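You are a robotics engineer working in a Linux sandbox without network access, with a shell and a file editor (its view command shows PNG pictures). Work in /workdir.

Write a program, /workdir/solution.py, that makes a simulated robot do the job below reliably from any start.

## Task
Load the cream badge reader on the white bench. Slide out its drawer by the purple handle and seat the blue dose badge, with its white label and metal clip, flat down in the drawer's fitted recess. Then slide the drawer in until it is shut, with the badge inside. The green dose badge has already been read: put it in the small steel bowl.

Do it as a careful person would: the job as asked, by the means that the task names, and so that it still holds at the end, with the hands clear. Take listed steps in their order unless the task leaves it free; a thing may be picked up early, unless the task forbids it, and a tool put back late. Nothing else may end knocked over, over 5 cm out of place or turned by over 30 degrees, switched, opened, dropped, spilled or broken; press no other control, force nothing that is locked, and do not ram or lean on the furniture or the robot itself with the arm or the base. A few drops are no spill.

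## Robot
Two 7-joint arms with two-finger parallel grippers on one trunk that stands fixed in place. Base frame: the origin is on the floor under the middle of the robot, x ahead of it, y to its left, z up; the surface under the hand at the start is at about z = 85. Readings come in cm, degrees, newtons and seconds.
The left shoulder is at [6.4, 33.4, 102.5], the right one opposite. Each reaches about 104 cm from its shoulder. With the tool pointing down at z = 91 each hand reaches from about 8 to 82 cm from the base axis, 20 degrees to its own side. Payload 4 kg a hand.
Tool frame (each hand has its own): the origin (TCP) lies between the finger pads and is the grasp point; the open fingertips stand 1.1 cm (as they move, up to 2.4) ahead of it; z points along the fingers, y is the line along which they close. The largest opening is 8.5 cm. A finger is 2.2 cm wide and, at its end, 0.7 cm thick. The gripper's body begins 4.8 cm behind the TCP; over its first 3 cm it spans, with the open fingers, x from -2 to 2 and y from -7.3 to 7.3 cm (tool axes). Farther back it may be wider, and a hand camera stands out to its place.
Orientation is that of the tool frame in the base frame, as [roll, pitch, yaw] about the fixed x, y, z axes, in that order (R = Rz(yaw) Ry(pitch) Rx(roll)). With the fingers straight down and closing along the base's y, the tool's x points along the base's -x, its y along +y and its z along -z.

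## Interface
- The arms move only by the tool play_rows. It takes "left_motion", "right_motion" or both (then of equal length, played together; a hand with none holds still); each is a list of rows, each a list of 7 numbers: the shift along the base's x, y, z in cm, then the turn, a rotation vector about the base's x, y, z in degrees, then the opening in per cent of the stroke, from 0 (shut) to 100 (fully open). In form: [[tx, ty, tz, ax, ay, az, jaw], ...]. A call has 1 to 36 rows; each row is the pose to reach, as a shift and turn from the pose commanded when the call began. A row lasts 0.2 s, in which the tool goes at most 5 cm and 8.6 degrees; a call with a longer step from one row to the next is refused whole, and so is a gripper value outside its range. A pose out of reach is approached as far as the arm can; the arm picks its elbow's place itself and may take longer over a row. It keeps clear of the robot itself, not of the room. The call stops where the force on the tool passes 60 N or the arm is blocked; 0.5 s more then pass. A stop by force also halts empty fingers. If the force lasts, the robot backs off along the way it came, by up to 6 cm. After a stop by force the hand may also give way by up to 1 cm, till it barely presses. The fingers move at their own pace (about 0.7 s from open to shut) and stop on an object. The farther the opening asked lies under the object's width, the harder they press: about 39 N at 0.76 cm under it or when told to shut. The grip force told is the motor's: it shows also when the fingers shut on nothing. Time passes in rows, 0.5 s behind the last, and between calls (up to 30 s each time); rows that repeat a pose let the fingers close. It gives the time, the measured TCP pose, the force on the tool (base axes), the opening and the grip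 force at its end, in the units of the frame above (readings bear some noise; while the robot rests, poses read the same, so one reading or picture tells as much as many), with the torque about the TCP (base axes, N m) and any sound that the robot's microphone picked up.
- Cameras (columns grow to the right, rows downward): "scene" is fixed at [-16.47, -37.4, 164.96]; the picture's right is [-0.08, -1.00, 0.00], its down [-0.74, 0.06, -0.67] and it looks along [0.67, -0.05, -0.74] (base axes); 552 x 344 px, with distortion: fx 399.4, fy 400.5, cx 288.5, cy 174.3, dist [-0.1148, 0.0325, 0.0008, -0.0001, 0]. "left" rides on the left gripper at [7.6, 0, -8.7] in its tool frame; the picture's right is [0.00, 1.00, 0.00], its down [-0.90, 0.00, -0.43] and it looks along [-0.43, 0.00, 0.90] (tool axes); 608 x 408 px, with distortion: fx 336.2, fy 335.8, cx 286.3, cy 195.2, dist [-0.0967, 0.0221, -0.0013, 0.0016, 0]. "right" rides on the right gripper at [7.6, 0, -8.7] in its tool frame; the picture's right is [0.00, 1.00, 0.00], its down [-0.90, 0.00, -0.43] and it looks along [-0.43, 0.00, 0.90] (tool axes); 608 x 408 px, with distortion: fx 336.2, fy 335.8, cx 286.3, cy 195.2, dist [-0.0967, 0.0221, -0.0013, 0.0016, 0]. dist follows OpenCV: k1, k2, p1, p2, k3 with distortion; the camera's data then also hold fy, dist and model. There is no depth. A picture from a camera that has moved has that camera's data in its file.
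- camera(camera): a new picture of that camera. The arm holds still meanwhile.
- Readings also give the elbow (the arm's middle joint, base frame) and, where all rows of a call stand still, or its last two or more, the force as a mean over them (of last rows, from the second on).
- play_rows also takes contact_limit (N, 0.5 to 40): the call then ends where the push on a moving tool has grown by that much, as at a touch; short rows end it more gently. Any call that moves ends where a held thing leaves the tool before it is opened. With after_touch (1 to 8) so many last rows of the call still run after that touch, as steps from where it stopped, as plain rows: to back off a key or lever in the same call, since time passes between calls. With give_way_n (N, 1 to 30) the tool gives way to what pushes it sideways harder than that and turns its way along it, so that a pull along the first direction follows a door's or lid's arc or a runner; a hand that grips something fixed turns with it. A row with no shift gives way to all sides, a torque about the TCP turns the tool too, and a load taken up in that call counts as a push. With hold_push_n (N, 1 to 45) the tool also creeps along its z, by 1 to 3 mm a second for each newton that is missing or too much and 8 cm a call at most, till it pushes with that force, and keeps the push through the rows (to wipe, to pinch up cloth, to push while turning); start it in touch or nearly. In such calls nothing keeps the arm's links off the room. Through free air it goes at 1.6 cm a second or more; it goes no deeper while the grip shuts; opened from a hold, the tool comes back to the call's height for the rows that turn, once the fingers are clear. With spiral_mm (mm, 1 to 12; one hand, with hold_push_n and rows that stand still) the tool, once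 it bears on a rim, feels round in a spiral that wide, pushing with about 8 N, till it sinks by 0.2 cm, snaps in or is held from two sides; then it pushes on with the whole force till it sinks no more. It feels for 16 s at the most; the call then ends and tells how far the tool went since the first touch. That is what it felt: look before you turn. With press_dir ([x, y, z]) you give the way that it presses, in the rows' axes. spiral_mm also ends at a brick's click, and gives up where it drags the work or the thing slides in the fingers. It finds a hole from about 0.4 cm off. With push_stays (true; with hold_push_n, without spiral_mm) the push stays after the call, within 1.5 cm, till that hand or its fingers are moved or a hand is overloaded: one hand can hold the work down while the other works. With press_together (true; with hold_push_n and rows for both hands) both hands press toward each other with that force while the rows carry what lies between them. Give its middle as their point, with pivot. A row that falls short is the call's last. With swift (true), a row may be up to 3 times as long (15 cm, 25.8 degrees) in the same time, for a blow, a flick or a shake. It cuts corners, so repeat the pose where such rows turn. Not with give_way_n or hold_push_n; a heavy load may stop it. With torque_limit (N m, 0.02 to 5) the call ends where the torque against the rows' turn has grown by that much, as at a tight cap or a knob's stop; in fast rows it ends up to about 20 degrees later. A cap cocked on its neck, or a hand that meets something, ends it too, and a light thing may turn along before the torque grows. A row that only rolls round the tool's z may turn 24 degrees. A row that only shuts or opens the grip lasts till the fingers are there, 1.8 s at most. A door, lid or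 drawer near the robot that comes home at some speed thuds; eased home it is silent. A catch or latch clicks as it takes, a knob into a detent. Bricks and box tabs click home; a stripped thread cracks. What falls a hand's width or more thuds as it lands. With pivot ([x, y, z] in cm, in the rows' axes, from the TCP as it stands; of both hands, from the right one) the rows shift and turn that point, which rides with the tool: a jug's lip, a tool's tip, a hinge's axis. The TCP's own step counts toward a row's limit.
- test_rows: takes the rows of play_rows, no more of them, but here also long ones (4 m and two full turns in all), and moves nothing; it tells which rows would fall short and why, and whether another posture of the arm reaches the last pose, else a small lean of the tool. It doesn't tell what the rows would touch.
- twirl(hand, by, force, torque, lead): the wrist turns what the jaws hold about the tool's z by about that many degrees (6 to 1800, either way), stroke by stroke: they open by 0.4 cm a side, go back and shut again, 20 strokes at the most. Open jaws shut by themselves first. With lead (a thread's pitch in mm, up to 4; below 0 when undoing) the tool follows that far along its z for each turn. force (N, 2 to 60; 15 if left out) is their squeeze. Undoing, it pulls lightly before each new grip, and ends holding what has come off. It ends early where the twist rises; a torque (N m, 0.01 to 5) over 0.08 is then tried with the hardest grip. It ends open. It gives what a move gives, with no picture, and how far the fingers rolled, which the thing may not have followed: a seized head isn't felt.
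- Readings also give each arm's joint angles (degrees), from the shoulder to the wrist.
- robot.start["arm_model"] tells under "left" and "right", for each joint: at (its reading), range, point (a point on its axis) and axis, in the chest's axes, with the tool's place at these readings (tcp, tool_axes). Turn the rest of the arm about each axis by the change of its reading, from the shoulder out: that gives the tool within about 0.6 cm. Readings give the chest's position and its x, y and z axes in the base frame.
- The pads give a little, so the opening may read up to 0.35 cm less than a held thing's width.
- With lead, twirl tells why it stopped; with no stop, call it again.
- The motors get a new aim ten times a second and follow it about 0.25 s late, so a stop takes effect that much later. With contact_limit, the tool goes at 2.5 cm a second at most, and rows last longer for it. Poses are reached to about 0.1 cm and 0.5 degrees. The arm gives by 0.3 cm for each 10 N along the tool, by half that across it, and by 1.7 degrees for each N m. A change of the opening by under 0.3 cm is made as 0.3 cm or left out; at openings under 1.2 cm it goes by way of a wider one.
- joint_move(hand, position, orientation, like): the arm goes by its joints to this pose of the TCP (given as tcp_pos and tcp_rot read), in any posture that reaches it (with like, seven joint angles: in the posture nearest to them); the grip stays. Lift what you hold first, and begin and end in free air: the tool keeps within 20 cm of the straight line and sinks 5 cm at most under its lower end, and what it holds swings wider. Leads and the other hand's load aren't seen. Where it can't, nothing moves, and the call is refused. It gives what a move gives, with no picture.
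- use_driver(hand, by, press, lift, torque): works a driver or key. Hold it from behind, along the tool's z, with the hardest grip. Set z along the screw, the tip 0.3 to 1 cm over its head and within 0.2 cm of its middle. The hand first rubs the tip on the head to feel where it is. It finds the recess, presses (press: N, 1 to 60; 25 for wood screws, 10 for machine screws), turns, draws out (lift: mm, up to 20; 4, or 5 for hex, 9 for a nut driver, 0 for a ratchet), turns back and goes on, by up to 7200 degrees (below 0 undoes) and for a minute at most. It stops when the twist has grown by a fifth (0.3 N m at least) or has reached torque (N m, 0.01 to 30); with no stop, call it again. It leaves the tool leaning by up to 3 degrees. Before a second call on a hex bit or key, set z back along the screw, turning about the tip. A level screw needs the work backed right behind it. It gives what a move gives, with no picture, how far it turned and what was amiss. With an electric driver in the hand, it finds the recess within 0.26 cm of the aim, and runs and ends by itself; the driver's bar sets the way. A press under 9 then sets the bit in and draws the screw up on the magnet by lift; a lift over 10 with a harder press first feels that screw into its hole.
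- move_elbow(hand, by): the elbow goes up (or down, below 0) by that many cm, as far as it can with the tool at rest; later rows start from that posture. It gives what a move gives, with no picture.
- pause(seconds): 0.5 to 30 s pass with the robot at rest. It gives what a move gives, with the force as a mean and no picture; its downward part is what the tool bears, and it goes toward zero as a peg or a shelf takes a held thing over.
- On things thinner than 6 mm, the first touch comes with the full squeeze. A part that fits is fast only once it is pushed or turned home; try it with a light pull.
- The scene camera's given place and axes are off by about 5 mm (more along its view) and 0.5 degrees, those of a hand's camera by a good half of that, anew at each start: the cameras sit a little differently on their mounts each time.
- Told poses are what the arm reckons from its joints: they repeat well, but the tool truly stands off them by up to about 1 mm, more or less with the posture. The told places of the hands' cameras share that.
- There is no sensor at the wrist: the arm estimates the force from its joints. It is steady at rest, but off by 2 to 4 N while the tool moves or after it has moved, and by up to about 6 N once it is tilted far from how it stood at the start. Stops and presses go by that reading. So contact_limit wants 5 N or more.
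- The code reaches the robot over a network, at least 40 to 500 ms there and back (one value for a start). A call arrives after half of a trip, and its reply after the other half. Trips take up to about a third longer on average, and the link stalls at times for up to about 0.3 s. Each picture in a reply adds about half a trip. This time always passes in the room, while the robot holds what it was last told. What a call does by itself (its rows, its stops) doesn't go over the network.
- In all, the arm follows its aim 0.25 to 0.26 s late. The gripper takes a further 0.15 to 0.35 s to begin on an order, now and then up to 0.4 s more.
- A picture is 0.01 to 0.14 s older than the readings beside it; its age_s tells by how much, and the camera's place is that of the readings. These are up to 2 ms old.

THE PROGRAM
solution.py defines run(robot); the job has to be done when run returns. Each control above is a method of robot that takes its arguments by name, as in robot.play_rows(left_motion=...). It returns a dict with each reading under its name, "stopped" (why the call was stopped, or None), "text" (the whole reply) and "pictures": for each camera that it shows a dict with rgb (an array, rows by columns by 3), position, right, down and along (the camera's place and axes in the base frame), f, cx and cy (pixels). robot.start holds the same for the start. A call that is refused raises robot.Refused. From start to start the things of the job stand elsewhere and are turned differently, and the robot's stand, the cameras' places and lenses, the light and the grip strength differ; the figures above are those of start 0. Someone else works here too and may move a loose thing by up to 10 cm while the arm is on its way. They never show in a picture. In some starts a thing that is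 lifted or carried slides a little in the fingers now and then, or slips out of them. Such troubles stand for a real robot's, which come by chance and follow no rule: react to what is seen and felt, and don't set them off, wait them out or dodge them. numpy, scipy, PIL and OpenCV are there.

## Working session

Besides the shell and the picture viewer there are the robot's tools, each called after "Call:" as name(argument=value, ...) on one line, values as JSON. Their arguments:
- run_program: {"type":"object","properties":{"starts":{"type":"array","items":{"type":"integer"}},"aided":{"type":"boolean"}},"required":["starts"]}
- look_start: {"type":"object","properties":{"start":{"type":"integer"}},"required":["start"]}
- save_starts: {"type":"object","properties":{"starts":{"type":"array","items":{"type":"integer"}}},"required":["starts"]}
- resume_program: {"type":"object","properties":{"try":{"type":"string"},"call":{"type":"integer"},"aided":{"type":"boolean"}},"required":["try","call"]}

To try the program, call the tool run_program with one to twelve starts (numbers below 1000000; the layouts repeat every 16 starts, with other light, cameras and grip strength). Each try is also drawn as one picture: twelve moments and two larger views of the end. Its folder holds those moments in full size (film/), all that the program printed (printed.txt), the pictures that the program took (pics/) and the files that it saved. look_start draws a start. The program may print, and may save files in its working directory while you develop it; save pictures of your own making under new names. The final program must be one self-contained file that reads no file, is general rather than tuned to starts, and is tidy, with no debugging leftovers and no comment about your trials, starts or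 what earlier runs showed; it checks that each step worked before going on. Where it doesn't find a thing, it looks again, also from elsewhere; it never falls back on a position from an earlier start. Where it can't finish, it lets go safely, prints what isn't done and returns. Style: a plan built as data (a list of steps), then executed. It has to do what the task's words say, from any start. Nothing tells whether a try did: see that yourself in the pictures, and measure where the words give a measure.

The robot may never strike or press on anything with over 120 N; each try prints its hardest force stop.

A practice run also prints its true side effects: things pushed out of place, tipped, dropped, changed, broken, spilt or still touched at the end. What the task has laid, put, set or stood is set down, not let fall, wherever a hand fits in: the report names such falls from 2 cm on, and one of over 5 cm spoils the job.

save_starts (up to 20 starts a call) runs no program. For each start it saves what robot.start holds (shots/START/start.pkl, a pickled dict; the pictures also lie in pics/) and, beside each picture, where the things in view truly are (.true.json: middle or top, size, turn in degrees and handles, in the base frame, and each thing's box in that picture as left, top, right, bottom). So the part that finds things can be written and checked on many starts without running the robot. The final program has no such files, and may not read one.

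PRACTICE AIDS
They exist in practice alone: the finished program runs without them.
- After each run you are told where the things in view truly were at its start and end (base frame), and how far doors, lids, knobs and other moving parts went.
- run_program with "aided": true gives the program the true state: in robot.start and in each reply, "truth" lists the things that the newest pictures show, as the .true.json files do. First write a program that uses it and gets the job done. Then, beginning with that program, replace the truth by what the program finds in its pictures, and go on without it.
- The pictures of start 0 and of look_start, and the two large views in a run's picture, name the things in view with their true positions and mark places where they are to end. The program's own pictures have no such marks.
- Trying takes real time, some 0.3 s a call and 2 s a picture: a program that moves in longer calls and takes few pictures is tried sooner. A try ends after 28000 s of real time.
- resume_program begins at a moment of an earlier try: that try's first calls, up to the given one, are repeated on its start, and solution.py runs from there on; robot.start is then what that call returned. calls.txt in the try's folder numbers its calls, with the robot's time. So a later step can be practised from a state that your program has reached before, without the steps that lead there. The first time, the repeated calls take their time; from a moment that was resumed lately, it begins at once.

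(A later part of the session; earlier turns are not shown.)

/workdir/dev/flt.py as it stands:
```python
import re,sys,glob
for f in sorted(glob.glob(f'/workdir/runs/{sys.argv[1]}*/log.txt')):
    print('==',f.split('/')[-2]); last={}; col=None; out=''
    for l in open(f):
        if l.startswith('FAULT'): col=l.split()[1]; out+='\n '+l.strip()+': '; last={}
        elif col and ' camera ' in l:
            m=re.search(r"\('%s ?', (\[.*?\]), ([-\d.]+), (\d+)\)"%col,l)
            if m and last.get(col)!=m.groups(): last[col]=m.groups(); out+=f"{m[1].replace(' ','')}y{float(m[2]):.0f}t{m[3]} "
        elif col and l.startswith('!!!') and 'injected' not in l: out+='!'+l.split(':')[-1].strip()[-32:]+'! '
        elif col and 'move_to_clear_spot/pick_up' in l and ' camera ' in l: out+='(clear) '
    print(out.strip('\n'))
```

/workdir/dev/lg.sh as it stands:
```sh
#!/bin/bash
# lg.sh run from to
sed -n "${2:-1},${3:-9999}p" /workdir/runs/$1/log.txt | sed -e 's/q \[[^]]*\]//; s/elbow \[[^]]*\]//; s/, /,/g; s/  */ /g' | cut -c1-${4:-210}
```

```bash
cd /workdir/dev && python3 flt.py 015 | cut -c1-150; echo; n=$(grep -n "no way" ../runs/015_start40/log.txt | head -1 | cut -d: -f1); ./lg.sh 015_start40 $((n-4)) $((n)) 200; echo; n=$(grep -n "fell short" ../runs/015_start48/log.txt | head -1 | cut -d: -f1); sed -n "$((n-14)),$((n+3))p" ../runs/015_start48/log.txt | grep -v "camera\|->" | sed -e 's/, /,/g; s/  */ /g; s/F \[[^]]*\]//' | cut -c1-160; grep -H "left the tool" ../runs/0*/log.txt | grep -v '!!!' | grep "over_recess\|put_back"| cut -c9-120
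```

```text
== 015_start39
 FAULT blue [-8.7  0.9  4.5] -3: [73.2,-32.8,85.4]y27t180 [65.8,-17.5,85.4]y0t0 [74.0,-34.2,92.4]y-88t1 [88.1,-34.0,90.0]y-89t2 [88.1,-34.0,87.9]y-89t
 FAULT green [ 1.  -2.   5.5] 0: [51.8,26.3,87.8]y-94t43 !!!! All done.! 
== 015_start40
 FAULT blue [-4.3 -1.7  4.5] 6: [83.3,-26.3,89.3]y-112t30 [65.9,-22.4,85.4]y-135t0 [71.1,-26.6,92.4]y-85t0 [85.2,-25.5,90.2]y-85t1 [85.1,-25.5,87.9]y-
 FAULT green [-3.6 -0.2  4.9] 0: [45.0,22.7,85.4]y-85t180 !the left arm has no way there! !the left arm has no way there! !the left arm has no way the
== 015_start41
 FAULT blue [-5.6  0.2  4.5] 3: [71.5,-26.4,85.4]y76t0 [70.6,-27.7,92.4]y95t0 [84.6,-26.6,90.0]y95t2 [84.6,-26.5,87.9]y94t0 [94.3,-25.7,87.9]y94t0 
 FAULT green [3.4 0.6 4.8] 0: [55.3,27.2,85.4]y-120t0 [47.1,19.3,94.4]y-108t60 [47.6,19.1,87.8]y-115t43 !!!! All done.! 
== 015_start45
 FAULT blue [-7.3  0.3  4.5] 6: [26.0,-74.3,85.4]y69t0 [24.3,-72.9,92.6]y46t27 [34.5,-82.5,90.0]y47t0 [34.5,-82.5,87.9]y47t0 [41.7,-89.2,87.9]y47t0 !d
 FAULT green [ 3.5 -0.4  5.2] 0: [54.5,-31.4,85.4]y-173t180 [31.0,-54.0,85.4]y180t0 [44.8,-34.4,94.4]y178t60 [44.8,-34.8,88.2]y179t49 !!!! All done.! 
== 015_start48
 FAULT blue [-9.2 -0.3  4.5] 8: [33.8,-75.5,85.4]y-78t180 [41.2,-59.7,85.4]y-45t0 [35.4,-72.3,92.4]y-133t1 [45.7,-81.7,90.1]y-133t1 [45.7,-81.7,87.9]y
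 FAULT green [-1.1  3.1  4.9] 0: [-34.6,1.4,0.4]y-22t180 !green! !green! !green! !green! !green! !green! !put the green badge in the bowl! 
== 015_start49
 FAULT blue [-4.2 -1.4  4.5] -3: [35.2,-85.4,87.9]y-156t0 [41.7,-92.8,87.9]y-156t0 
 FAULT green [-2.9  1.3  5.8] 0: [49.6,-28.4,85.4]y135t180 !ded pose is now the measured one! [49.3,-28.1,85.4]y129t180 [17.3,-53.5,85.4]y136t0 [52.8,

139 l inspect/look_at t 255.4 [44.49,22.07,101.06] [180.0,-25.0,-16.1] F [0.9,1.4,0.6] w 8.53 0.0 
140 camera left inspect/look_at ('drawer',0.0) ('blue ',[94.9,-24.8,87.9],-85.0,0) ('green',[45.0,22.7,85.4],-85.0,180) ('steel',[55.0,20.0,87.2],50.0,0)
 badge_in -> Pose([45.68 22.7 85.45],[180. 0. 5.1])
 search -> Pose([45.68 22.7 85.45],[180. 0. 5.1])
!!! put the green badge in the bowl: the left arm has no way there

22 r inspect/look_at t 46.1 [36.98,-73.74,101.03] [179.8,-39.8,-42.4]  w 8.5 0.1 q [-92,13,-40,117,-1,13,15] elbow [4.81,-42.2,143.49] 
23 r inspect/look_at t 48.9 [35.31,-53.92,101.35] [-179.8,-25.1,-35.5]  w 8.5 0.0 q [-93,-9,-48,123,-16,38,19] elbow [5.7,-25.9,144.01] 
26 r take/pick_up t 52.7 [40.92,-57.99,100.95] [179.9,-24.8,-63.5]  w 8.5 0.0 q [-146,-18,-102,111,-13,41,-15] elbow [17.1,-24.11,142.1] 
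27 r take/pick_up t 54.8 [40.86,-57.92,92.71] [179.9,-25.2,-64.0]  w 8.5 0.0 q [-158,-24,-115,120,-24,26,-7] elbow [22.42,-25.08,140.47] 
29 r take/pick_up t 56.9 [40.95,-57.92,90.21] [179.9,-25.2,-63.5]  w 4.93 0.0 q [-164,-26,-121,123,-29,21,-3] elbow [24.0,-26.3,140.0] 
30 r pick_up/creep t 59.5 [40.94,-57.81,87.67] [-179.9,-24.7,-63.6]  w 4.93 0.1 q [-170,-27,-128,124,-33,17,0] elbow [25.51,-27.98,139.5] 
31 r pick_up/grip t 61.3 [40.95,-57.85,87.7] [-179.9,-24.7,-63.6]  w 3.6 21.5 q [-170,-27,-128,124,-33,17,0] elbow [25.51,-27.98,139.5] 
32 r take/pick_up t 63.1 [41.01,-57.87,94.7] [-179.9,-24.7,-63.6]  w 3.6 21.6 q [-156,-23,-112,118,-21,30,-9] elbow [21.02,-24.89,141.0] 
33 r attempt/seat_blue t 65.9 [36.37,-68.07,94.74] [180.0,-24.7,-48.3]  w 3.6 21.7 q [-175,-40,-91,116,-67,56,64] elbow [33.51,-29.72,134.22] 
!!! seat the blue badge: the right arm fell short
34 r let_go/put_back t 67.5 [36.42,-68.05,98.0] [-179.9,-24.6,-48.4]  w 3.6 21.7 q [-173,-38,-87,112,-62,60,59] elbow [32.2,-28.59,135.11] 
35 r let_go/put_back t 69.7 [40.95,-57.85,94.68] [-179.8,-25.0,-63.6]  w 3.6 21.7 q [-149,-51,-77,118,-63,59,30] elbow [34.28,-15.2,128.09] 
36 r put_back/creep t 76.4 [40.96,-57.87,87.7] [-179.8,-25.0,-63.6]  w 3.6 21.8 q [-153,-56,-87,124,-76,53,38] elbow [37.31,-16.29,125.22] TOUCH 
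009_start19/log.txt:36 r seat_blue/over_recess t 71.8 [31.55, -80.81, 94.72] [179.7, -24.7, -47.2] F [-1.3, 1.0,
009_start9/log.txt:58 r seat_blue/over_recess t 111.0 [76.32, -27.25, 94.66] [-179.6, -29.4, 4.7] F [1.4, -0.1, 
011_start32/log.txt:190 r put_back/creep t 316.4 [41.25, -58.27, 93.98] [179.9, -24.9, -62.9] F [1.1, -1.5, 1.4]
```

```bash
cd /workdir/dev && cat build.sh && wc -l p*.py && cat p0_head.py && cat p2_arm.py
```

```text
#!/bin/bash
cd /workdir/dev; cat p0_head.py p1_see.py p2_arm.py p3_job.py "$@" > ../solution.py; python3 -m py_compile ../solution.py && rm -rf ../__pycache__
  129 p0_head.py
  370 p1_see.py
  230 p2_arm.py
  596 p3_job.py
   25 p8_fault.py
   25 p8_fault2.py
   64 p9_debug.py
 1439 total
"""Load the badge reader with the blue dose badge and put the green one in the steel bowl.

Lengths are in cm, angles in degrees, forces in N; places are in the robot's base frame.
"""
from dataclasses import dataclass
from itertools import product

import cv2
import numpy as np
from scipy.ndimage import map_coordinates
from scipy.optimize import least_squares
from scipy.spatial.transform import Rotation

UP = np.array([0.0, 0.0, 1.0])
BENCH = 85.0

# Badge frame: x towards the clip, z out of the label, origin in the middle of the coloured body.
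BADGE_HALF = np.array([2.8, 1.8, 0.45])
CLIP_END = 3.85
CLIP_BOX = ((3.3, 0.0, 0.0), (0.55, 0.66, 0.35))
LABEL_CORNERS = np.array([(-2.2, -1.4, 0.0), (-2.2, 1.4, 0.0), (1.4, 1.4, 0.0), (1.4, -1.4, 0.0)])
# Outlines are lists of (from, to, outward direction).
LABEL_OUTLINE = np.array([((-2.2, -1.2, 0.45), (-2.2, 1.2, 0.45), (-1, 0, 0)),
                          ((1.4, -1.2, 0.45), (1.4, 1.2, 0.45), (1, 0, 0)),
                          ((-2.0, -1.4, 0.45), (1.2, -1.4, 0.45), (0, -1, 0)),
                          ((-2.0, 1.4, 0.45), (1.2, 1.4, 0.45), (0, 1, 0))])

# Drawer frame: x into the reader, origin in the middle of the handle. Boxes are (middle, half size).
HANDLE_HEIGHT, HANDLE_WIDTH = BENCH + 3.6, 2.8
HANDLE_BOX = ((0.3, 0.0, 0.05), (1.25, 1.38, 0.6))
PLATE_BOX = ((1.96, 0.0, 0.04), (0.5, 4.17, 1.93))
READER_BOX = ((13.6, 0.0, 1.9), (11.0, 9.0, 5.5))
TRAY_BOXES = (((7.2, 0.0, -1.35), (4.75, 3.4, 0.25)),
              ((7.2, 3.2, -0.72), (4.75, 0.2, 0.38)), ((7.2, -3.2, -0.72), (4.75, 0.2, 0.38)),
              ((2.8, 0.0, -0.72), (0.35, 3.4, 0.38)), ((11.75, 0.0, -0.72), (0.2, 3.4, 0.38)))
RECESS_MIDDLE, RECESS_HALF = np.array([7.35, 0.0, -1.1]), np.array([4.2, 3.0])
TRAVEL = 9.8

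BOWL_RIM, BOWL_FLOOR = BENCH + 4.4, BENCH + 0.35
RIM_OUTER, RIM_INNER, FLOOR_RADIUS = 3.63, 3.17, 2.66

STROKE, FINGER_HALF_WIDTH, FINGER_THICKNESS = 8.5, 1.1, 0.7
# An open finger pad as its camera sees it, in the tool frame.
FINGER_OUTLINE = np.array([((0.92, 4.4, 1.1), (0.92, 4.86, 1.1), (0, 0, 1)),
                           ((0.7, 4.25, 1.22), (-0.5, 4.25, 1.22), (0, -1, 0)),
                           ((-1.12, 4.25, 0.4), (-1.12, 4.25, -2.1), (0, -1, 0)),
                           ((0.92, 5.01, 0.8), (0.92, 5.01, 0.3), (0, 1, 0))])
SQUEEZE, RELEASE_GAP = 0.7, 0.5
CLEAR_HEIGHT, ELBOW_ROOM = BENCH + 16, 42.0
LIFT, HOVER, BOWL_HOVER = 7.0, 4.5, 6.0
STANDING_PITCH = 60

LABEL_BLOOM = 0.25  # pixels by which a white edge seems to spread
HUES = {"purple": (248, 292), "blue": (204, 234), "green": (112, 158)}


# ---------------------------------------------------------------- geometry

@dataclass
class Pose:
    p: np.ndarray
    R: np.ndarray

    def __matmul__(self, other):
        return Pose(self.at(other.p), self.R @ other.R)

    def at(self, points):
        return np.asarray(points, float) @ self.R.T + self.p

    def inverse(self):
        return Pose(-self.R.T @ self.p, self.R.T)

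    def moved(self, shift):
        return Pose(self.p + shift, self.R)

    def slid(self, x=0.0, y=0.0, z=0.0):
        return Pose(self.at([x, y, z]), self.R)

    def turned(self, x=0.0, y=0.0, z=0.0):
        return Pose(self.p, self.R @ turn(x, y, z))

    @property
    def heading(self):
        return bearing(self.R[:, 0])

    @property
    def tilt(self):
        return np.degrees(np.arccos(np.clip(self.R[2, 2], -1, 1)))


def turn(x=0.0, y=0.0, z=0.0):
    return Rotation.from_rotvec([x, y, z], degrees=True).as_matrix()


def turn_between(a, b):
    return Rotation.from_matrix(b.R @ a.R.T).as_rotvec(degrees=True)


def unit(vector):
    return vector / max(np.linalg.norm(vector), 1e-9)


def bearing(vector):
    return np.degrees(np.arctan2(vector[1], vector[0]))


def wrap(angle):
    return (angle + 180.0) % 360.0 - 180.0


def apart(a, b):
    """Distance between two places as seen from above."""
    return float(np.hypot(a[0] - b[0], a[1] - b[1]))


def corners(middle, half):
    signs = np.array([[x, y, z] for x in (-1, 1) for y in (-1, 1) for z in (-1, 1)])
    return np.asarray(middle, float) + signs * np.asarray(half, float)


def lattice(middle, half, count=3):
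    axes = [np.linspace(m - h, m + h, count) for m, h in zip(middle, half)]
    return np.stack(np.meshgrid(*axes), axis=-1).reshape(-1, 3)


def fingertip(width):
    """How far the fingertips stand ahead of the TCP at this opening (a parallel linkage)."""
    return np.sqrt(5.72 ** 2 - (3.706 - (STROKE - width) / 2) ** 2) - 3.258


# ---------------------------------------------------------------- moving

class Trouble(Exception):
    """A step did not go as intended."""


class NoWay(Trouble):
    """None of the ways offered can be taken."""


def aim(heading, lean):
    """Fingers down with the camera on the side of `heading`, their tips leaning that way."""
    return turn(z=heading) @ turn(y=-lean) @ turn(x=180)


def between(a, b, swing, share):
    """The pose part way from a to b, the heading turning by `swing` in all."""
    first, last = (turn(z=-pose.heading) @ pose.R for pose in (a, b))
    lean = Rotation.from_matrix(last @ first.T).as_rotvec(degrees=True)
    return Pose(a.p + share * (b.p - a.p), turn(z=a.heading + share * swing) @ turn(*(share * lean)) @ first)


class Arm:
    def __init__(self, robot, name):
        self.robot, self.name, self.reading = robot, name, robot.start
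        model = robot.start["arm_model"][name]
        chest = Pose(np.array(robot.start["chest position"]), np.array(robot.start["chest axes"]).T)
        joints = chest.at(model["point"])
        self.shoulder = np.r_[joints[0, :2], joints[1, 2]]
        self.upper_arm, self.forearm, self.hand = np.linalg.norm(
            np.diff([joints[1], joints[3], joints[5], chest.at(model["tcp"])], axis=0), axis=1)
        self.swivel_sense = float(np.sign(model["axis"][0][2]))
        self.roll_sense = -np.sign(np.dot(model["axis"][6], model["tool_axes"][2]))
        self.opening, self.parked, self.fell_short = STROKE, False, False
        self.lens = self.pose.inverse() @ View(robot.start["pictures"][name]).pose
        self.mount, self.mount_share = Pose(np.zeros(3), np.eye(3)), 0.7

    @property
    def pose(self):
        rotation = Rotation.from_euler("xyz", self.reading[self.name + "_tcp_rot"], degrees=True)
        return Pose(np.array(self.reading[self.name + "_tcp_pos"], float), rotation.as_matrix())

    @property
    def width(self):
        return self.reading[self.name + "_width"]

    @property
    def joints(self):
        return self.reading[self.name + "_joint angles"]

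    @property
    def wound_up(self):
        """Whether the joints that roll have drifted so far that they may soon meet their limits."""
        return self.fell_short or bool(np.any(np.abs(self.joints[:5:2]) > (105, 80, 120)))

    def look(self, picture=None):
        """A view from the hand's camera, whose mount is calibrated whenever the open fingers show well."""
        view = View(picture or self.robot.camera(camera=self.name)["pictures"][self.name])
        view.tool = view.pose @ self.lens.inverse()
        if self.width > STROKE - 0.1 and self.mount_share < 0.97:
            mount, share = mount_error(view, view.tool)
            if share > self.mount_share:
                self.mount, self.mount_share = mount, share
        view.pose = view.pose @ self.mount
        return view

    def side_of(self, place):
        return bearing(place - self.shoulder)

    def strain(self, *poses):
        """How awkward the worst of these poses is for the arm; infinite if one is out of reach."""
        worst = 0.0
        for pose in poses:
            wrist = pose.at([0, 0, -self.hand]) - self.shoulder
            reach, radius = np.linalg.norm(wrist), max(np.hypot(*wrist[:2]), 0.1)
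            if not 26 < reach < self.upper_arm + self.forearm - 0.6:
                return np.inf
            rise = np.arctan2(wrist[2], radius) + np.arccos(
                (self.upper_arm ** 2 + reach ** 2 - self.forearm ** 2) / (2 * self.upper_arm * reach))
            elbow = self.upper_arm * np.r_[np.cos(rise) * wrist[:2] / radius, np.sin(rise)]
            bend = np.degrees(np.arccos(np.clip((wrist - elbow) @ pose.R[:, 2] / self.forearm, -1, 1)))
            twist = abs(wrap(pose.heading - self.side_of(pose.p)))
            excess = [(reach - 67) / 2.5, (36 - reach) / 5, (24 - radius) / 6, (bend - 100) / 6, (20 - bend) / 20,
                      (twist - 90) / 30]
            worst = max(worst, float((np.maximum(excess, 0) ** 2).sum()))
        return worst

    def legs(self, path):
        """The path from here as (from, to, swing), turning the way that the wrist allows."""
        here, legs = self.pose, []
        twist = wrap(here.heading - self.side_of(here.p))
        if abs(twist) > 135 and twist * self.roll_sense * self.joints[6] < 0:
            twist -= 360 * np.sign(twist)
        for goal in path:
            sweep = wrap(self.side_of(goal.p) - self.side_of(here.p))
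            swing = wrap(goal.heading - here.heading)
            if abs(swing) > 45:
                swing = wrap(goal.heading - self.side_of(goal.p)) - twist + sweep
            count = int(np.ceil(max(abs(swing) / 125, np.linalg.norm(goal.p - here.p) / 70, 1)))
            stops = [between(here, goal, swing, i / count) for i in range(count + 1)]
            legs += [(a, b, swing / count) for a, b in zip(stops, stops[1:])]
            here, twist = goal, twist + swing - sweep
        return legs

    def rows(self, poses):
        here, rows, last = self.pose, [], np.zeros(3)
        for pose in poses:
            vector = turn_between(here, pose)
            other = vector * (1 - 360 / max(np.linalg.norm(vector), 1e-6))
            last = min(vector, other, key=lambda candidate: np.linalg.norm(candidate - last))
            rows.append([float(v) for v in (*(pose.p - here.p), *last, 100 * self.opening / STROKE)])
        return rows

    def reaches(self, path):
        poses = []
        for a, b, swing in self.legs(path):
            count = int(np.ceil(max(np.linalg.norm(turn_between(a, b)) / 40, 1)))
            poses += [between(a, b, swing, i / count) for i in range(1, count + 1)]
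        try:
            return "short" not in self.robot.test_rows(**{self.name + "_motion": self.rows(poses)})["text"]
        except self.robot.Refused:
            return False

    def play(self, poses, **options):
        self.parked = False
        self.reading = self.robot.play_rows(**{self.name + "_motion": self.rows(poses)}, **options)
        return self.reading["stopped"]

    def follow(self, *path):
        """Move through free air, easing in and out of each leg."""
        for _, goal, swing in self.legs(path):
            here = self.pose
            swing += wrap(goal.heading - here.heading - swing)
            size = max(np.linalg.norm(goal.p - here.p) / 4.0, np.linalg.norm(turn_between(here, goal)) / 7.0)
            shares = np.linspace(0, 1, int(np.ceil(1.5 * size)) + 3)[1:]
            stopped = self.play([between(here, goal, swing, s * s * (3 - 2 * s)) for s in shares] + [goal])
            if stopped:
                raise Trouble(stopped)
            if np.linalg.norm(self.pose.p - goal.p) > 1.0 or np.linalg.norm(turn_between(self.pose, goal)) > 4:
                self.fell_short = True
                raise Trouble(f"the {self.name} arm fell short")

    def creep(self, goal, step, **options):
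        """Move slowly in a straight line, near things or in touch; tells how far short it stopped."""
        here = self.pose
        count = int(np.clip(np.ceil(np.linalg.norm(goal.p - here.p) / step), 1, 35))
        swing = wrap(goal.heading - here.heading)
        self.play([between(here, goal, swing, i / count) for i in range(1, count + 1)] + [goal], **options)
        return float(np.linalg.norm(goal.p - self.pose.p))

    def grip(self, opening):
        self.opening = opening
        self.play([self.pose] * 3)

    def raised(self, pose):
        """The pose at a height clear of everything on the bench, drawn in as far as the reach demands."""
        pose = pose.moved(UP * max(CLEAR_HEIGHT - pose.p[2], 0))
        wrist = pose.at([0, 0, -self.hand]) - self.shoulder
        radius = np.sqrt(max((self.upper_arm + self.forearm - 1.5) ** 2 - wrist[2] ** 2, 0))
        return pose.moved(-unit(wrist * [1, 1, 0]) * max(np.hypot(*wrist[:2]) - radius, 0))

    def route(self, goal):
        """The way to a goal: direct if it is close by, else above everything on the bench."""
        here = self.pose
        if apart(here.p, goal.p) < 6 and np.linalg.norm(turn_between(here, goal)) < 35:
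            return [goal]
        return [self.raised(pose) for pose in (here, goal) if pose.p[2] < CLEAR_HEIGHT - 2] + [goal]

    def travel(self, choices, to_work=True):
        """Take the empty hand to the first pose of the cheapest choice whose poses can all be reached.

        A choice is (cost, poses, note); the note of the one taken is returned.
        """
        ranked = sorted(((cost + self.strain(*poses), poses, note) for cost, poses, note in choices),
                        key=lambda choice: choice[0])
        ranked = [choice for choice in ranked if np.isfinite(choice[0])][:10]
        self.opening = STROKE
        for fresh_posture in (True,) if to_work and self.wound_up else (False, True):
            if fresh_posture and ranked:
                self.unwind()
            for _, poses, note in ranked:
                way = self.route(poses[0])
                if self.reaches(way + list(poses[1:])):
                    self.follow(*way)
                    return note
        raise NoWay(f"the {self.name} arm has no way there")

    def unwind(self):
        """Bring the arm into a plain posture, elbow up and wrist in the middle of its range."""
        if self.pose.p[2] < CLEAR_HEIGHT + 4:
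            self.creep(self.raised(self.pose.moved(UP * (CLEAR_HEIGHT + 6 - self.pose.p[2]))), 1.5)
        if self.pose.p[2] < CLEAR_HEIGHT:
            raise Trouble(f"the {self.name} hand cannot rise")
        side = float(np.clip(self.side_of(self.pose.p), -35, 35))
        place = np.r_[self.shoulder[:2] + 42 * turn(z=side)[:2, 0], BENCH + 28]
        self.parked = self.fell_short = False
        try:
            self.reading = self.robot.joint_move(hand=self.name, position=place.tolist(), orientation=[180.0, 0.0, side],
                                                 like=[side * self.swivel_sense, 10.0, 0.0, 80.0, 0.0, 90.0, 0.0])
        except self.robot.Refused as refusal:
            print(f"The {self.name} arm keeps its posture: {refusal}")

    def look_at(self, target, distance, heading=None, lean=25):
        """Look at a place from that far, with about this heading and lean."""
        heading = self.side_of(target) if heading is None else heading
        choices = []
        for swing in (0, -20, 20, -45, 45, -90, 90):
            for other_lean in (0, 12, 25, 40, 55):
                tool = Pose(np.zeros(3), aim(heading + swing, other_lean))
                sighted = (tool @ self.lens).at([0, -0.15 * distance, distance])
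                cost = (swing / 45) ** 2 + ((other_lean - lean) / 20) ** 2
                choices.append((cost, [tool.moved(target - sighted)], None))
        self.travel(choices)
        return self.look()

    def park(self, y):
        """Draw the hand back and up, clear of the bench."""
        place = np.array([self.shoulder[0] + 29, y, BENCH + 30])
        self.travel([(abs(heading) / 90, [Pose(place, aim(heading, 0))], None) for heading in (0, -60, 60, -120, 120)],
                    to_work=False)
        self.parked = True

    def make_room(self, places):
        """Park aside from the places where the other arm will work, no further out than need be."""
        sense = np.sign(self.shoulder[1])
        now = sense * self.pose.p[1]
        aside = min(max(now, *(sense * place[1] + ELBOW_ROOM for place in places)), abs(self.shoulder[1]))
        if not self.parked or aside > now + 4:
            self.park(sense * aside)
```

```bash
cd /workdir/dev && cat p3_job.py | head -420
```

```text
# ---------------------------------------------------------------- grasps and clearances

@dataclass
class Grasp:
    tool: Pose      # in the badge's frame
    span: float     # the badge's size between the fingers
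    opening: float  # on the way in


def pinch(badge, lean, backwards, along=0.0, by_ends=False, sink=0.33, play=1.3, roll=0):
    """A grasp from above by the long sides or by the ends, the fingertips `sink` below the badge's middle."""
    closing = badge.R[:, 0 if by_ends else 1] * (-1 if backwards else 1)
    ahead = unit(np.cross(closing, UP))
    span = BADGE_HALF[0] + CLIP_END if by_ends else 2 * BADGE_HALF[1]
    middle = CLIP_END - span / 2 if by_ends else along * np.sign(ahead @ badge.R[:, 0])
    frame = Pose(badge.at([middle, 0, 0]), np.c_[ahead, closing, np.cross(ahead, closing)]).turned(x=roll)
    tool = Pose(np.zeros(3), aim(0, lean))
    lowest_corner = tool.at([-np.sign(lean) * FINGER_HALF_WIDTH, 0, fingertip(span)])
    return Grasp(badge.inverse() @ frame @ tool.moved(-sink * UP - lowest_corner), span, STROKE if by_ends else span + play)


def all_pinches(badge):
    """Every grasp worth trying on a badge that lies awkwardly, each (cost, grasp)."""
    for by_ends, backwards, lean, sink, play, roll in product((False, True), (False, True), range(-45, 61, 15),
                                                              (0.33, 0.1), (1.3, 0.7), (0, -13, 13)):
        if play > 1 or not by_ends:
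            cost = by_ends + abs(lean) / 40 + 8 * (0.33 - sink) + (1.3 - play) + abs(roll) / 8
            yield cost, pinch(badge, lean, backwards, 0.0, by_ends, sink, play, roll)


def backed_off(tool, distance):
    """The tool lifted as steeply as it can be without its fingers moving sideways."""
    closing = tool.R[:, 1]
    return tool.moved(distance * unit(UP - closing * closing[2]))


def handle_grip(lean):
    """The tool in the drawer's frame, gripping the handle's sides just short of the front plate."""
    tool = Pose(np.zeros(3), aim(0, lean))
    foremost_corner = tool.at([FINGER_HALF_WIDTH, 0, fingertip(HANDLE_WIDTH)])
    return tool.moved(np.array([1.15, 0, 0.1]) - foremost_corner)


def finger_points(width):
    """Points on both fingers in the tool frame: the pads and the thicker links behind them."""
    y, tip = (width + FINGER_THICKNESS) / 2, fingertip(width)
    one = np.vstack([lattice((0, y, tip - 1.0), (FINGER_HALF_WIDTH, FINGER_THICKNESS / 2, 1.0), 5),
                     lattice((0, y + 0.5, tip - 2.4), (0.8, 0.4, 1.2)),
                     lattice((0, y + 1.5, tip - 4.8), (1.4, 1.5, 1.2))])
    return np.vstack([one, one * [1, -1, 1]])


def hand_points(width):
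    """Points on the fingers, the gripper's body, the wrist and the camera."""
    return np.vstack([finger_points(width), lattice((0, 0, -6.3), (2, 6.5, 1.5), 5),
                      lattice((0, 0, -14), (4.5, 4.5, 5), 5), lattice((8.2, 0, -10), (2.6, 2.6, 2.2))])


def clearance(points, obstacles):
    """The least gap between the points and obstacles, each (pose, middle, half size) of a box."""
    gaps = [(np.abs(pose.inverse().at(points) - middle) - half).max(axis=1).min() for pose, middle, half in obstacles]
    return min(gaps, default=np.inf)


def crowding(badge, grasp, obstacles):
    """The cost of the hand's nearness to other things in this grasp; infinite if it would hit one."""
    tool = badge @ grasp.tool
    stages = ((grasp.span, 0), (grasp.opening, 0), (grasp.opening, 1), (grasp.opening, 2.5), (STROKE, 5), (STROKE, 9))
    points = np.vstack([backed_off(tool, rise).at(hand_points(width)) for width, rise in stages])
    gap = clearance(points, obstacles)
    return 4 * max(1.0 - gap, 0) if min(gap, points[:, 2].min() - BENCH) > -0.15 else np.inf


def bowl_boxes(place):
    """Four crossed boxes that together stand for the round bowl."""
    return [(Pose(place, turn(z=angle)), (0, 0, -2.2), (3.45, 1.45, 2.2)) for angle in (0, 45, 90, 135)]


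def stood_in_bowl(held):
    """The tool's pose, about the bowl's axis, with the held badge standing steeply on the bowl's floor."""
    clip_down = held.R[:, 0] @ [1, 0, 1] > 0
    badge = Pose(np.zeros(3), turn(y=STANDING_PITCH)).turned(z=0 if clip_down else 180)
    badge = badge.moved(UP * (BOWL_FLOOR - badge.at(BADGE_POINTS)[:, 2].min()))
    tool = badge @ held.inverse()
    points = np.vstack([badge.at(BADGE_POINTS), tool.at(finger_points(2 * BADGE_HALF[1] + RELEASE_GAP))])
    points = points[points[:, 2] < BOWL_RIM + 0.2]
    wall = np.interp(points[:, 2], (BOWL_FLOOR, BOWL_RIM), (FLOOR_RADIUS, RIM_INNER))
    shift = max(np.arange(-3, 3, 0.05), key=lambda x: (wall - np.hypot(points[:, 0] + x, points[:, 1])).min())
    return tool.moved([shift, 0, 0])


def put_down_poses(grasp):
    """Ways to leave a held badge on the bench so that it ends label up, each (cost, badge's pose).

    It is laid flat, or stood just short of upright so that it tips over.
    """
    for cost, roll, pitch in ((0, 0, 0), (3, 66, 0), (3, -66, 0), (4, 0, 70), (4, 0, -70)):
        badge = Pose(np.zeros(3), turn(x=roll, y=pitch))
        tool = badge @ grasp.tool
        underside = badge.at(BADGE_POINTS)[:, 2].min()
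        hang = max(underside - tool.at(hand_points(grasp.span))[:, 2].min(), 0)
        if tool.R[2, 2] < -0.25 and hang < (0.01 if cost else 1.0):
            yield cost + hang, badge.moved(UP * (BENCH - underside + hang))


# ---------------------------------------------------------------- the job

@dataclass
class Load:
    colour: str
    span: float
    held: Pose    # the badge in the tool frame
    refuge: Pose  # where the badge can be put down if the step fails


class Job:
    def __init__(self, robot):
        self.robot = robot
        self.arms = [Arm(robot, name) for name in ("left", "right")]
        self.arm = self.load = self.view = None
        self.shut = self.drawer = self.bowl = None
        self.last_seen, self.first_lay, self.dropped = {}, {}, {}
        self.failed_grasps, self.vain_searches = [], []

    # ---- choosing an arm and finding things

    def survey(self):
        pictures = self.robot.start["pictures"]
        views = [View(pictures["scene"])] + [arm.look(pictures[arm.name]) for arm in self.arms]
        for name in ("drawer", "blue", "green", "bowl"):
            for place in likely_places(name, views)[:1]:
                self.last_seen[name] = place

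    def arm_for(self, *places):
        """Take the arm that is nearest to these places into use; the other makes room."""
        def effort(arm):
            return max(apart(arm.shoulder, place) for place in places) - 6 * (arm is self.arm)

        arm, other = sorted(self.arms, key=effort)
        other.make_room([arm.shoulder, *places])
        self.arm = arm
        return arm

    def outlooks(self, known):
        """Ever more views: the scene with the arms drawn back, then wide ones of the known places and ahead."""
        self.clear_hands()
        yield View(self.robot.camera(camera="scene")["pictures"]["scene"])
        for place in known + [np.array([60.0, y, BENCH]) for y in (0, -30, 30)]:
            try:
                yield self.arm_for(place).look_at(place, 48, lean=50)
            except NoWay as trouble:
                print("A view was left out:", trouble)

    def search(self, name, inspect):
        """Inspect likely places closely until the thing is confirmed, beginning where it was last seen."""
        def places():
            if name in self.last_seen:
                yield self.last_seen[name]
            known = [pose.p for pose in self.last_seen.values()]
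            for view in self.outlooks(known):
                yield from likely_places(name, [view], known)[:3]

        tried = []
        for place in places() if self.vain_searches.count(name) < 2 else ():
            if all(apart(place.p, other.p) > 4 for other in tried):
                tried.append(place)
                try:
                    found = inspect(place)
                except NoWay:
                    continue
                if found is not None:
                    self.last_seen[name] = found
                    return found
        self.vain_searches.append(name)
        raise Trouble(f"not found: {name}")

    def reader_boxes(self):
        if self.drawer is None:
            return []
        return [(self.shut, *READER_BOX)] + [(self.drawer, *box) for box in DRAWER_BOXES + TRAY_BOXES]

    def obstacles(self, colour):
        """Boxes for the reader, the bowl and the other badge, as the latest view shows them if it does."""
        others = badges_in(self.view, "green" if colour == "blue" else "blue")
        boxes = self.reader_boxes() + [(seen.pose, *BADGE_BOXES[0]) for seen in others if seen.match > 0.6]
        bowls = [seen.pose for seen in bowls_in(self.view) if seen.match > 0.4] or [self.last_seen.get("bowl")]
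        return boxes + [box for bowl in bowls if bowl is not None for box in bowl_boxes(bowl.p)]

    # ---- the drawer

    def find_drawer(self):
        def inspect(guess):
            arm = self.arm_for(guess.p)
            found = drawers_in(arm.look_at(guess.p, 28, guess.heading, lean=40))
            return found[0].pose if found and found[0].match > 0.85 else None

        self.drawer = self.shut = self.search("drawer", inspect)

    def measure_drawer(self, view):
        """Note the drawer's pose if its front shows clearly; tells whether it did."""
        found = best_first([blob.fit(DRAWER_BOXES, self.drawer, LEVEL) for blob in view.blobs("purple") if blob.area > 1500])
        if not found or found[0].match < 0.88:
            found = drawers_in(view)
        if not found or found[0].match < 0.88:
            return False
        self.drawer = found[0].pose
        return True

    def see_drawer(self):
        """Measure the drawer from here, else from further off; tells whether the hand stayed."""
        if self.measure_drawer(self.arm.look()):
            return True
        if self.measure_drawer(self.arm.look_at(self.drawer.p, 28, self.drawer.heading, lean=40)):
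            return False
        raise Trouble("the drawer's front does not show")

    def drawn_out(self):
        return -self.shut.inverse().at(self.drawer.p)[0]

    def take_handle(self):
        """Grip the handle in a way that serves for the drawer's whole travel; gives that grip."""
        arm = self.arm_for(self.shut.p)
        expected, choices = self.drawer, []
        for lean in range(30, 75, 5):
            grip = handle_grip(lean)
            poses = [end @ grip for end in (self.drawer, self.shut, self.shut.slid(x=-TRAVEL))]
            choices.append((((lean - 45) / 20) ** 2, [poses[0].slid(z=-5), *poses, poses[2].slid(z=-5)], grip))
        grip = arm.travel(choices)
        stayed = self.see_drawer()
        if expected is self.shut:
            self.shut = self.drawer
        if not stayed or apart(self.drawer.p, expected.p) > 1.5:
            arm.follow(*arm.route((self.drawer @ grip).slid(z=-5)))
        arm.opening = HANDLE_WIDTH + 1.8
        arm.follow((self.drawer @ grip).slid(z=-3))
        if arm.creep(self.drawer @ grip, 0.4, contact_limit=10) > 0.5:
            raise Trouble("the fingers met something on the way to the handle")
        arm.grip(0.0)
        if abs(arm.width - HANDLE_WIDTH) > 0.45:
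            raise Trouble("the fingers missed the handle")
        return grip

    def leave_handle(self, grip):
        arm = self.arm
        self.drawer = Pose(np.r_[(arm.pose @ grip.inverse()).p[:2], HANDLE_HEIGHT], self.drawer.R)
        arm.grip(HANDLE_WIDTH + 1.8)
        arm.follow((self.drawer @ grip).slid(z=-5))
        arm.grip(STROKE)
        self.see_drawer()

    def slide_out(self):
        grip = self.take_handle()
        arm, inwards = self.arm, self.drawer.R[:, 0]
        goal = arm.pose.moved(-inwards * (TRAVEL - self.drawn_out()))
        if TRAVEL - self.drawn_out() > 2:
            arm.creep(goal.moved(inwards * 1.5), 0.5, give_way_n=6)
        arm.creep(arm.pose.moved(inwards * ((goal.p - arm.pose.p) @ inwards)), 0.25, contact_limit=15)
        self.leave_handle(grip)

    def is_out(self):
        return self.drawn_out() > TRAVEL - 0.8

    def slide_in(self):
        """Ease the drawer in, and press ever more firmly until its catch clicks."""
        grip = self.take_handle()
        arm, inwards = self.arm, self.drawer.R[:, 0]
        home = arm.pose.moved(inwards * self.drawn_out())

        def left():
            return (home.p - arm.pose.p) @ inwards

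        if left() > 1.5:
            arm.creep(arm.pose.moved(inwards * (left() - 1.0)), 0.45, give_way_n=6)
        for push in (12, 25, 40):
            arm.creep(arm.pose.moved(inwards * (left() + 0.25 + 0.025 * push)), 0.12, contact_limit=push)
            if left() < 0.2 and "click" in str(arm.reading.get("heard")):
                break
        self.leave_handle(grip)

    def is_shut(self):
        return self.drawn_out() < 0.15

    # ---- handling a badge

    def badge_in(self, view, colour):
        badge = labelled_badge(view, colour)
        if badge is None:
            return upturned_badge(view, colour, self.dropped[colour]) if colour in self.dropped else None
        return laid_flat(view, badge, BENCH) if lies_on(badge, BENCH) else badge

    def find_badge(self, colour, goal):
        def inspect(guess):
            """Look at the place, follow up a glimpse of the badge's colour and try other angles."""
            for swing, lean in ((0, 25), (0, 25), (-60, 12), (60, 12), (0, 55)):
                arm = self.arm_for(guess.p, goal)
                self.view = arm.look_at(guess.p, 27, arm.side_of(guess.p) + swing, lean)
                found = self.badge_in(self.view, colour)
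                if found is not None:
                    if apart(found.p, guess.p) < 8:
                        return found
                    guess = found
                    continue
                glimpses = [seen.pose for seen in badges_in(self.view, colour)
                            if seen.match > 0.3 and apart(seen.pose.p, guess.p) < 16]
                if not glimpses and colour not in self.dropped:
                    return None
                guess = (glimpses + [guess])[0]

        badge = self.search(colour, inspect)
        self.first_lay.setdefault(colour, badge.p)
        return badge

    def take(self, colour, goal, ways_for):
        """Find a badge and pick it up in one of its ways, first moving it if it lies too awkwardly for those."""
        for _ in range(3):
            badge = self.find_badge(colour, goal)
            obstacles = self.obstacles(colour)
            try:
                return self.pick_up(colour, badge, ways_for(badge, obstacles) if lies_on(badge, BENCH) else [])
            except NoWay:
                self.move_to_clear_spot(colour, badge, obstacles)
        raise Trouble(f"the {colour} badge still lies awkwardly")

    def pick_up(self, colour, badge, ways):
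        """Pick the badge up in the best of the ways, each (cost, grasp, onward poses); gives those poses."""
        arm, choices = self.arm, []
        for cost, grasp, onward in ways:
            tool = badge @ grasp.tool
            choices.append((cost, [backed_off(tool, 5), tool, tool.moved(UP * LIFT), *onward], (grasp, onward)))
        grasp, onward = arm.travel(choices)
        seen = self.badge_in(arm.look(), colour)
        if seen is not None and seen.tilt > 120 and seen.R[:, 0] @ badge.R[:, 0] < 0:
            seen = seen.turned(z=180)
        if seen is None or apart(seen.p, badge.p) > 1.2 or np.linalg.norm(turn_between(seen, badge)) > 15:
            raise Trouble(f"the {colour} badge is not as it was seen before")
        tool = seen @ grasp.tool
        self.failed_grasps.append(grasp)
        arm.opening = grasp.opening
        arm.follow(backed_off(tool, 2.5))
        if arm.creep(tool, 0.3, contact_limit=8) > 0.45:
            raise Trouble(f"the fingers met something on the way to the {colour} badge")
        arm.grip(grasp.span - SQUEEZE)
        self.load = Load(colour, grasp.span, arm.pose.inverse() @ seen, seen)
        if not self.holding():
            raise Trouble(f"the fingers missed the {colour} badge")
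        self.failed_grasps.clear()
        arm.follow(arm.pose.moved(UP * max(BENCH + LIFT + BADGE_HALF[2] - seen.p[2], 4)))
        return onward

    def move_to_clear_spot(self, colour, badge, obstacles):
        """Lay a badge that leans, lies upturned or is hemmed in on the bench between its first place and the reader."""
        first = self.first_lay[colour] * [1, 1, 0]
        front = first if self.shut is None else self.shut.at([-TRAVEL - 8, 0, 0]) * [1, 1, 0]
        spot = max((first + share * (front - first) for share in (0, 0.25, 0.5, 0.75, 1)),
                   key=lambda place: min(clearance([place + UP * (BENCH + 1)], obstacles), 12))
        ways = []
        for cost, grasp in all_pinches(badge):
            cost += crowding(badge, grasp, obstacles)
            cost += 3 * sum(abs(grasp.tool.R[:, 1] @ other.tool.R[:, 1]) > 0.99 for other in self.failed_grasps)
            for (extra, rest), heading in product(put_down_poses(grasp) if np.isfinite(cost) else (), range(0, 360, 45)):
                final = Pose(spot, turn(z=heading)) @ rest @ grasp.tool
                swing = abs(wrap(final.heading - (badge @ grasp.tool).heading))
                ways.append((cost + extra + swing / 150, grasp, [final.moved(UP * LIFT), final]))
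        above, final = self.pick_up(colour, badge, ways)
        self.load.refuge = final @ self.load.held
        self.arm.follow(above, final.moved(UP * 1.5))
        self.set_down(final, 1.3)
        self.last_seen[colour] = Pose(spot + UP * BENCH, np.eye(3))

    def holding(self):
        return self.load is not None and abs(self.arm.width - self.load.span) < 0.35

    def in_hand(self):
        """Look how the badge sits in the fingers now; gives the view."""
        view, load = self.arm.look(), self.load
        badge = labelled_badge(view, load.colour, view.tool @ load.held) if self.holding() else None
        if badge is None or np.linalg.norm(badge.p - view.tool.p) > 6.5:
            raise Trouble(f"the {load.colour} badge is not in the fingers as it should be")
        load.held = view.tool.inverse() @ badge
        return view

    def set_down(self, tool, slack):
        """Lower the held badge until it touches, then let go and rise."""
        arm = self.arm
        arm.creep(tool.moved(-UP * slack), 0.15, contact_limit=7)
        if not self.holding():
            raise Trouble("the badge slipped out")
        if arm.pose.p[2] - tool.p[2] > slack:
            raise Trouble("the badge met something before it was down")
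        self.release()

    def release(self):
        arm = self.arm
        arm.grip(self.load.span + RELEASE_GAP)
        self.dropped[self.load.colour], self.load = arm.pose.p, None
        arm.creep(arm.pose.moved(UP * 5), 0.6)
        arm.grip(STROKE)

    def let_go_near(self, colour, place):
        return place is not None and colour in self.dropped and apart(self.dropped[colour], place) < 12

    # ---- the blue badge

    def seating_pose(self, held):
        """The tool's pose with the held badge, clip included, in the middle of the recess."""
        clip_ahead = held.R[:, 0] @ [1, 0, 1] > 0
        seat = self.drawer.slid(*RECESS_MIDDLE).slid(z=BADGE_HALF[2]).turned(z=0 if clip_ahead else 180)
        return seat.slid(x=(BADGE_HALF[0] - CLIP_END) / 2) @ held.inverse()

    def ways_to_seat(self, badge, obstacles):
        for lean, backwards in product(range(25, 55, 5), (False, True)):
            grasp = pinch(badge, lean, backwards, along=-0.3)
            final = self.seating_pose(grasp.tool.inverse())
            above = final.moved(UP * HOVER)
            yield (((lean - 30) / 12) ** 2 + crowding(badge, grasp, obstacles), grasp,
                   [above.moved(-14 * self.drawer.R[:, 0]), above, final])

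    def seat_blue(self):
        if not self.is_out():
```

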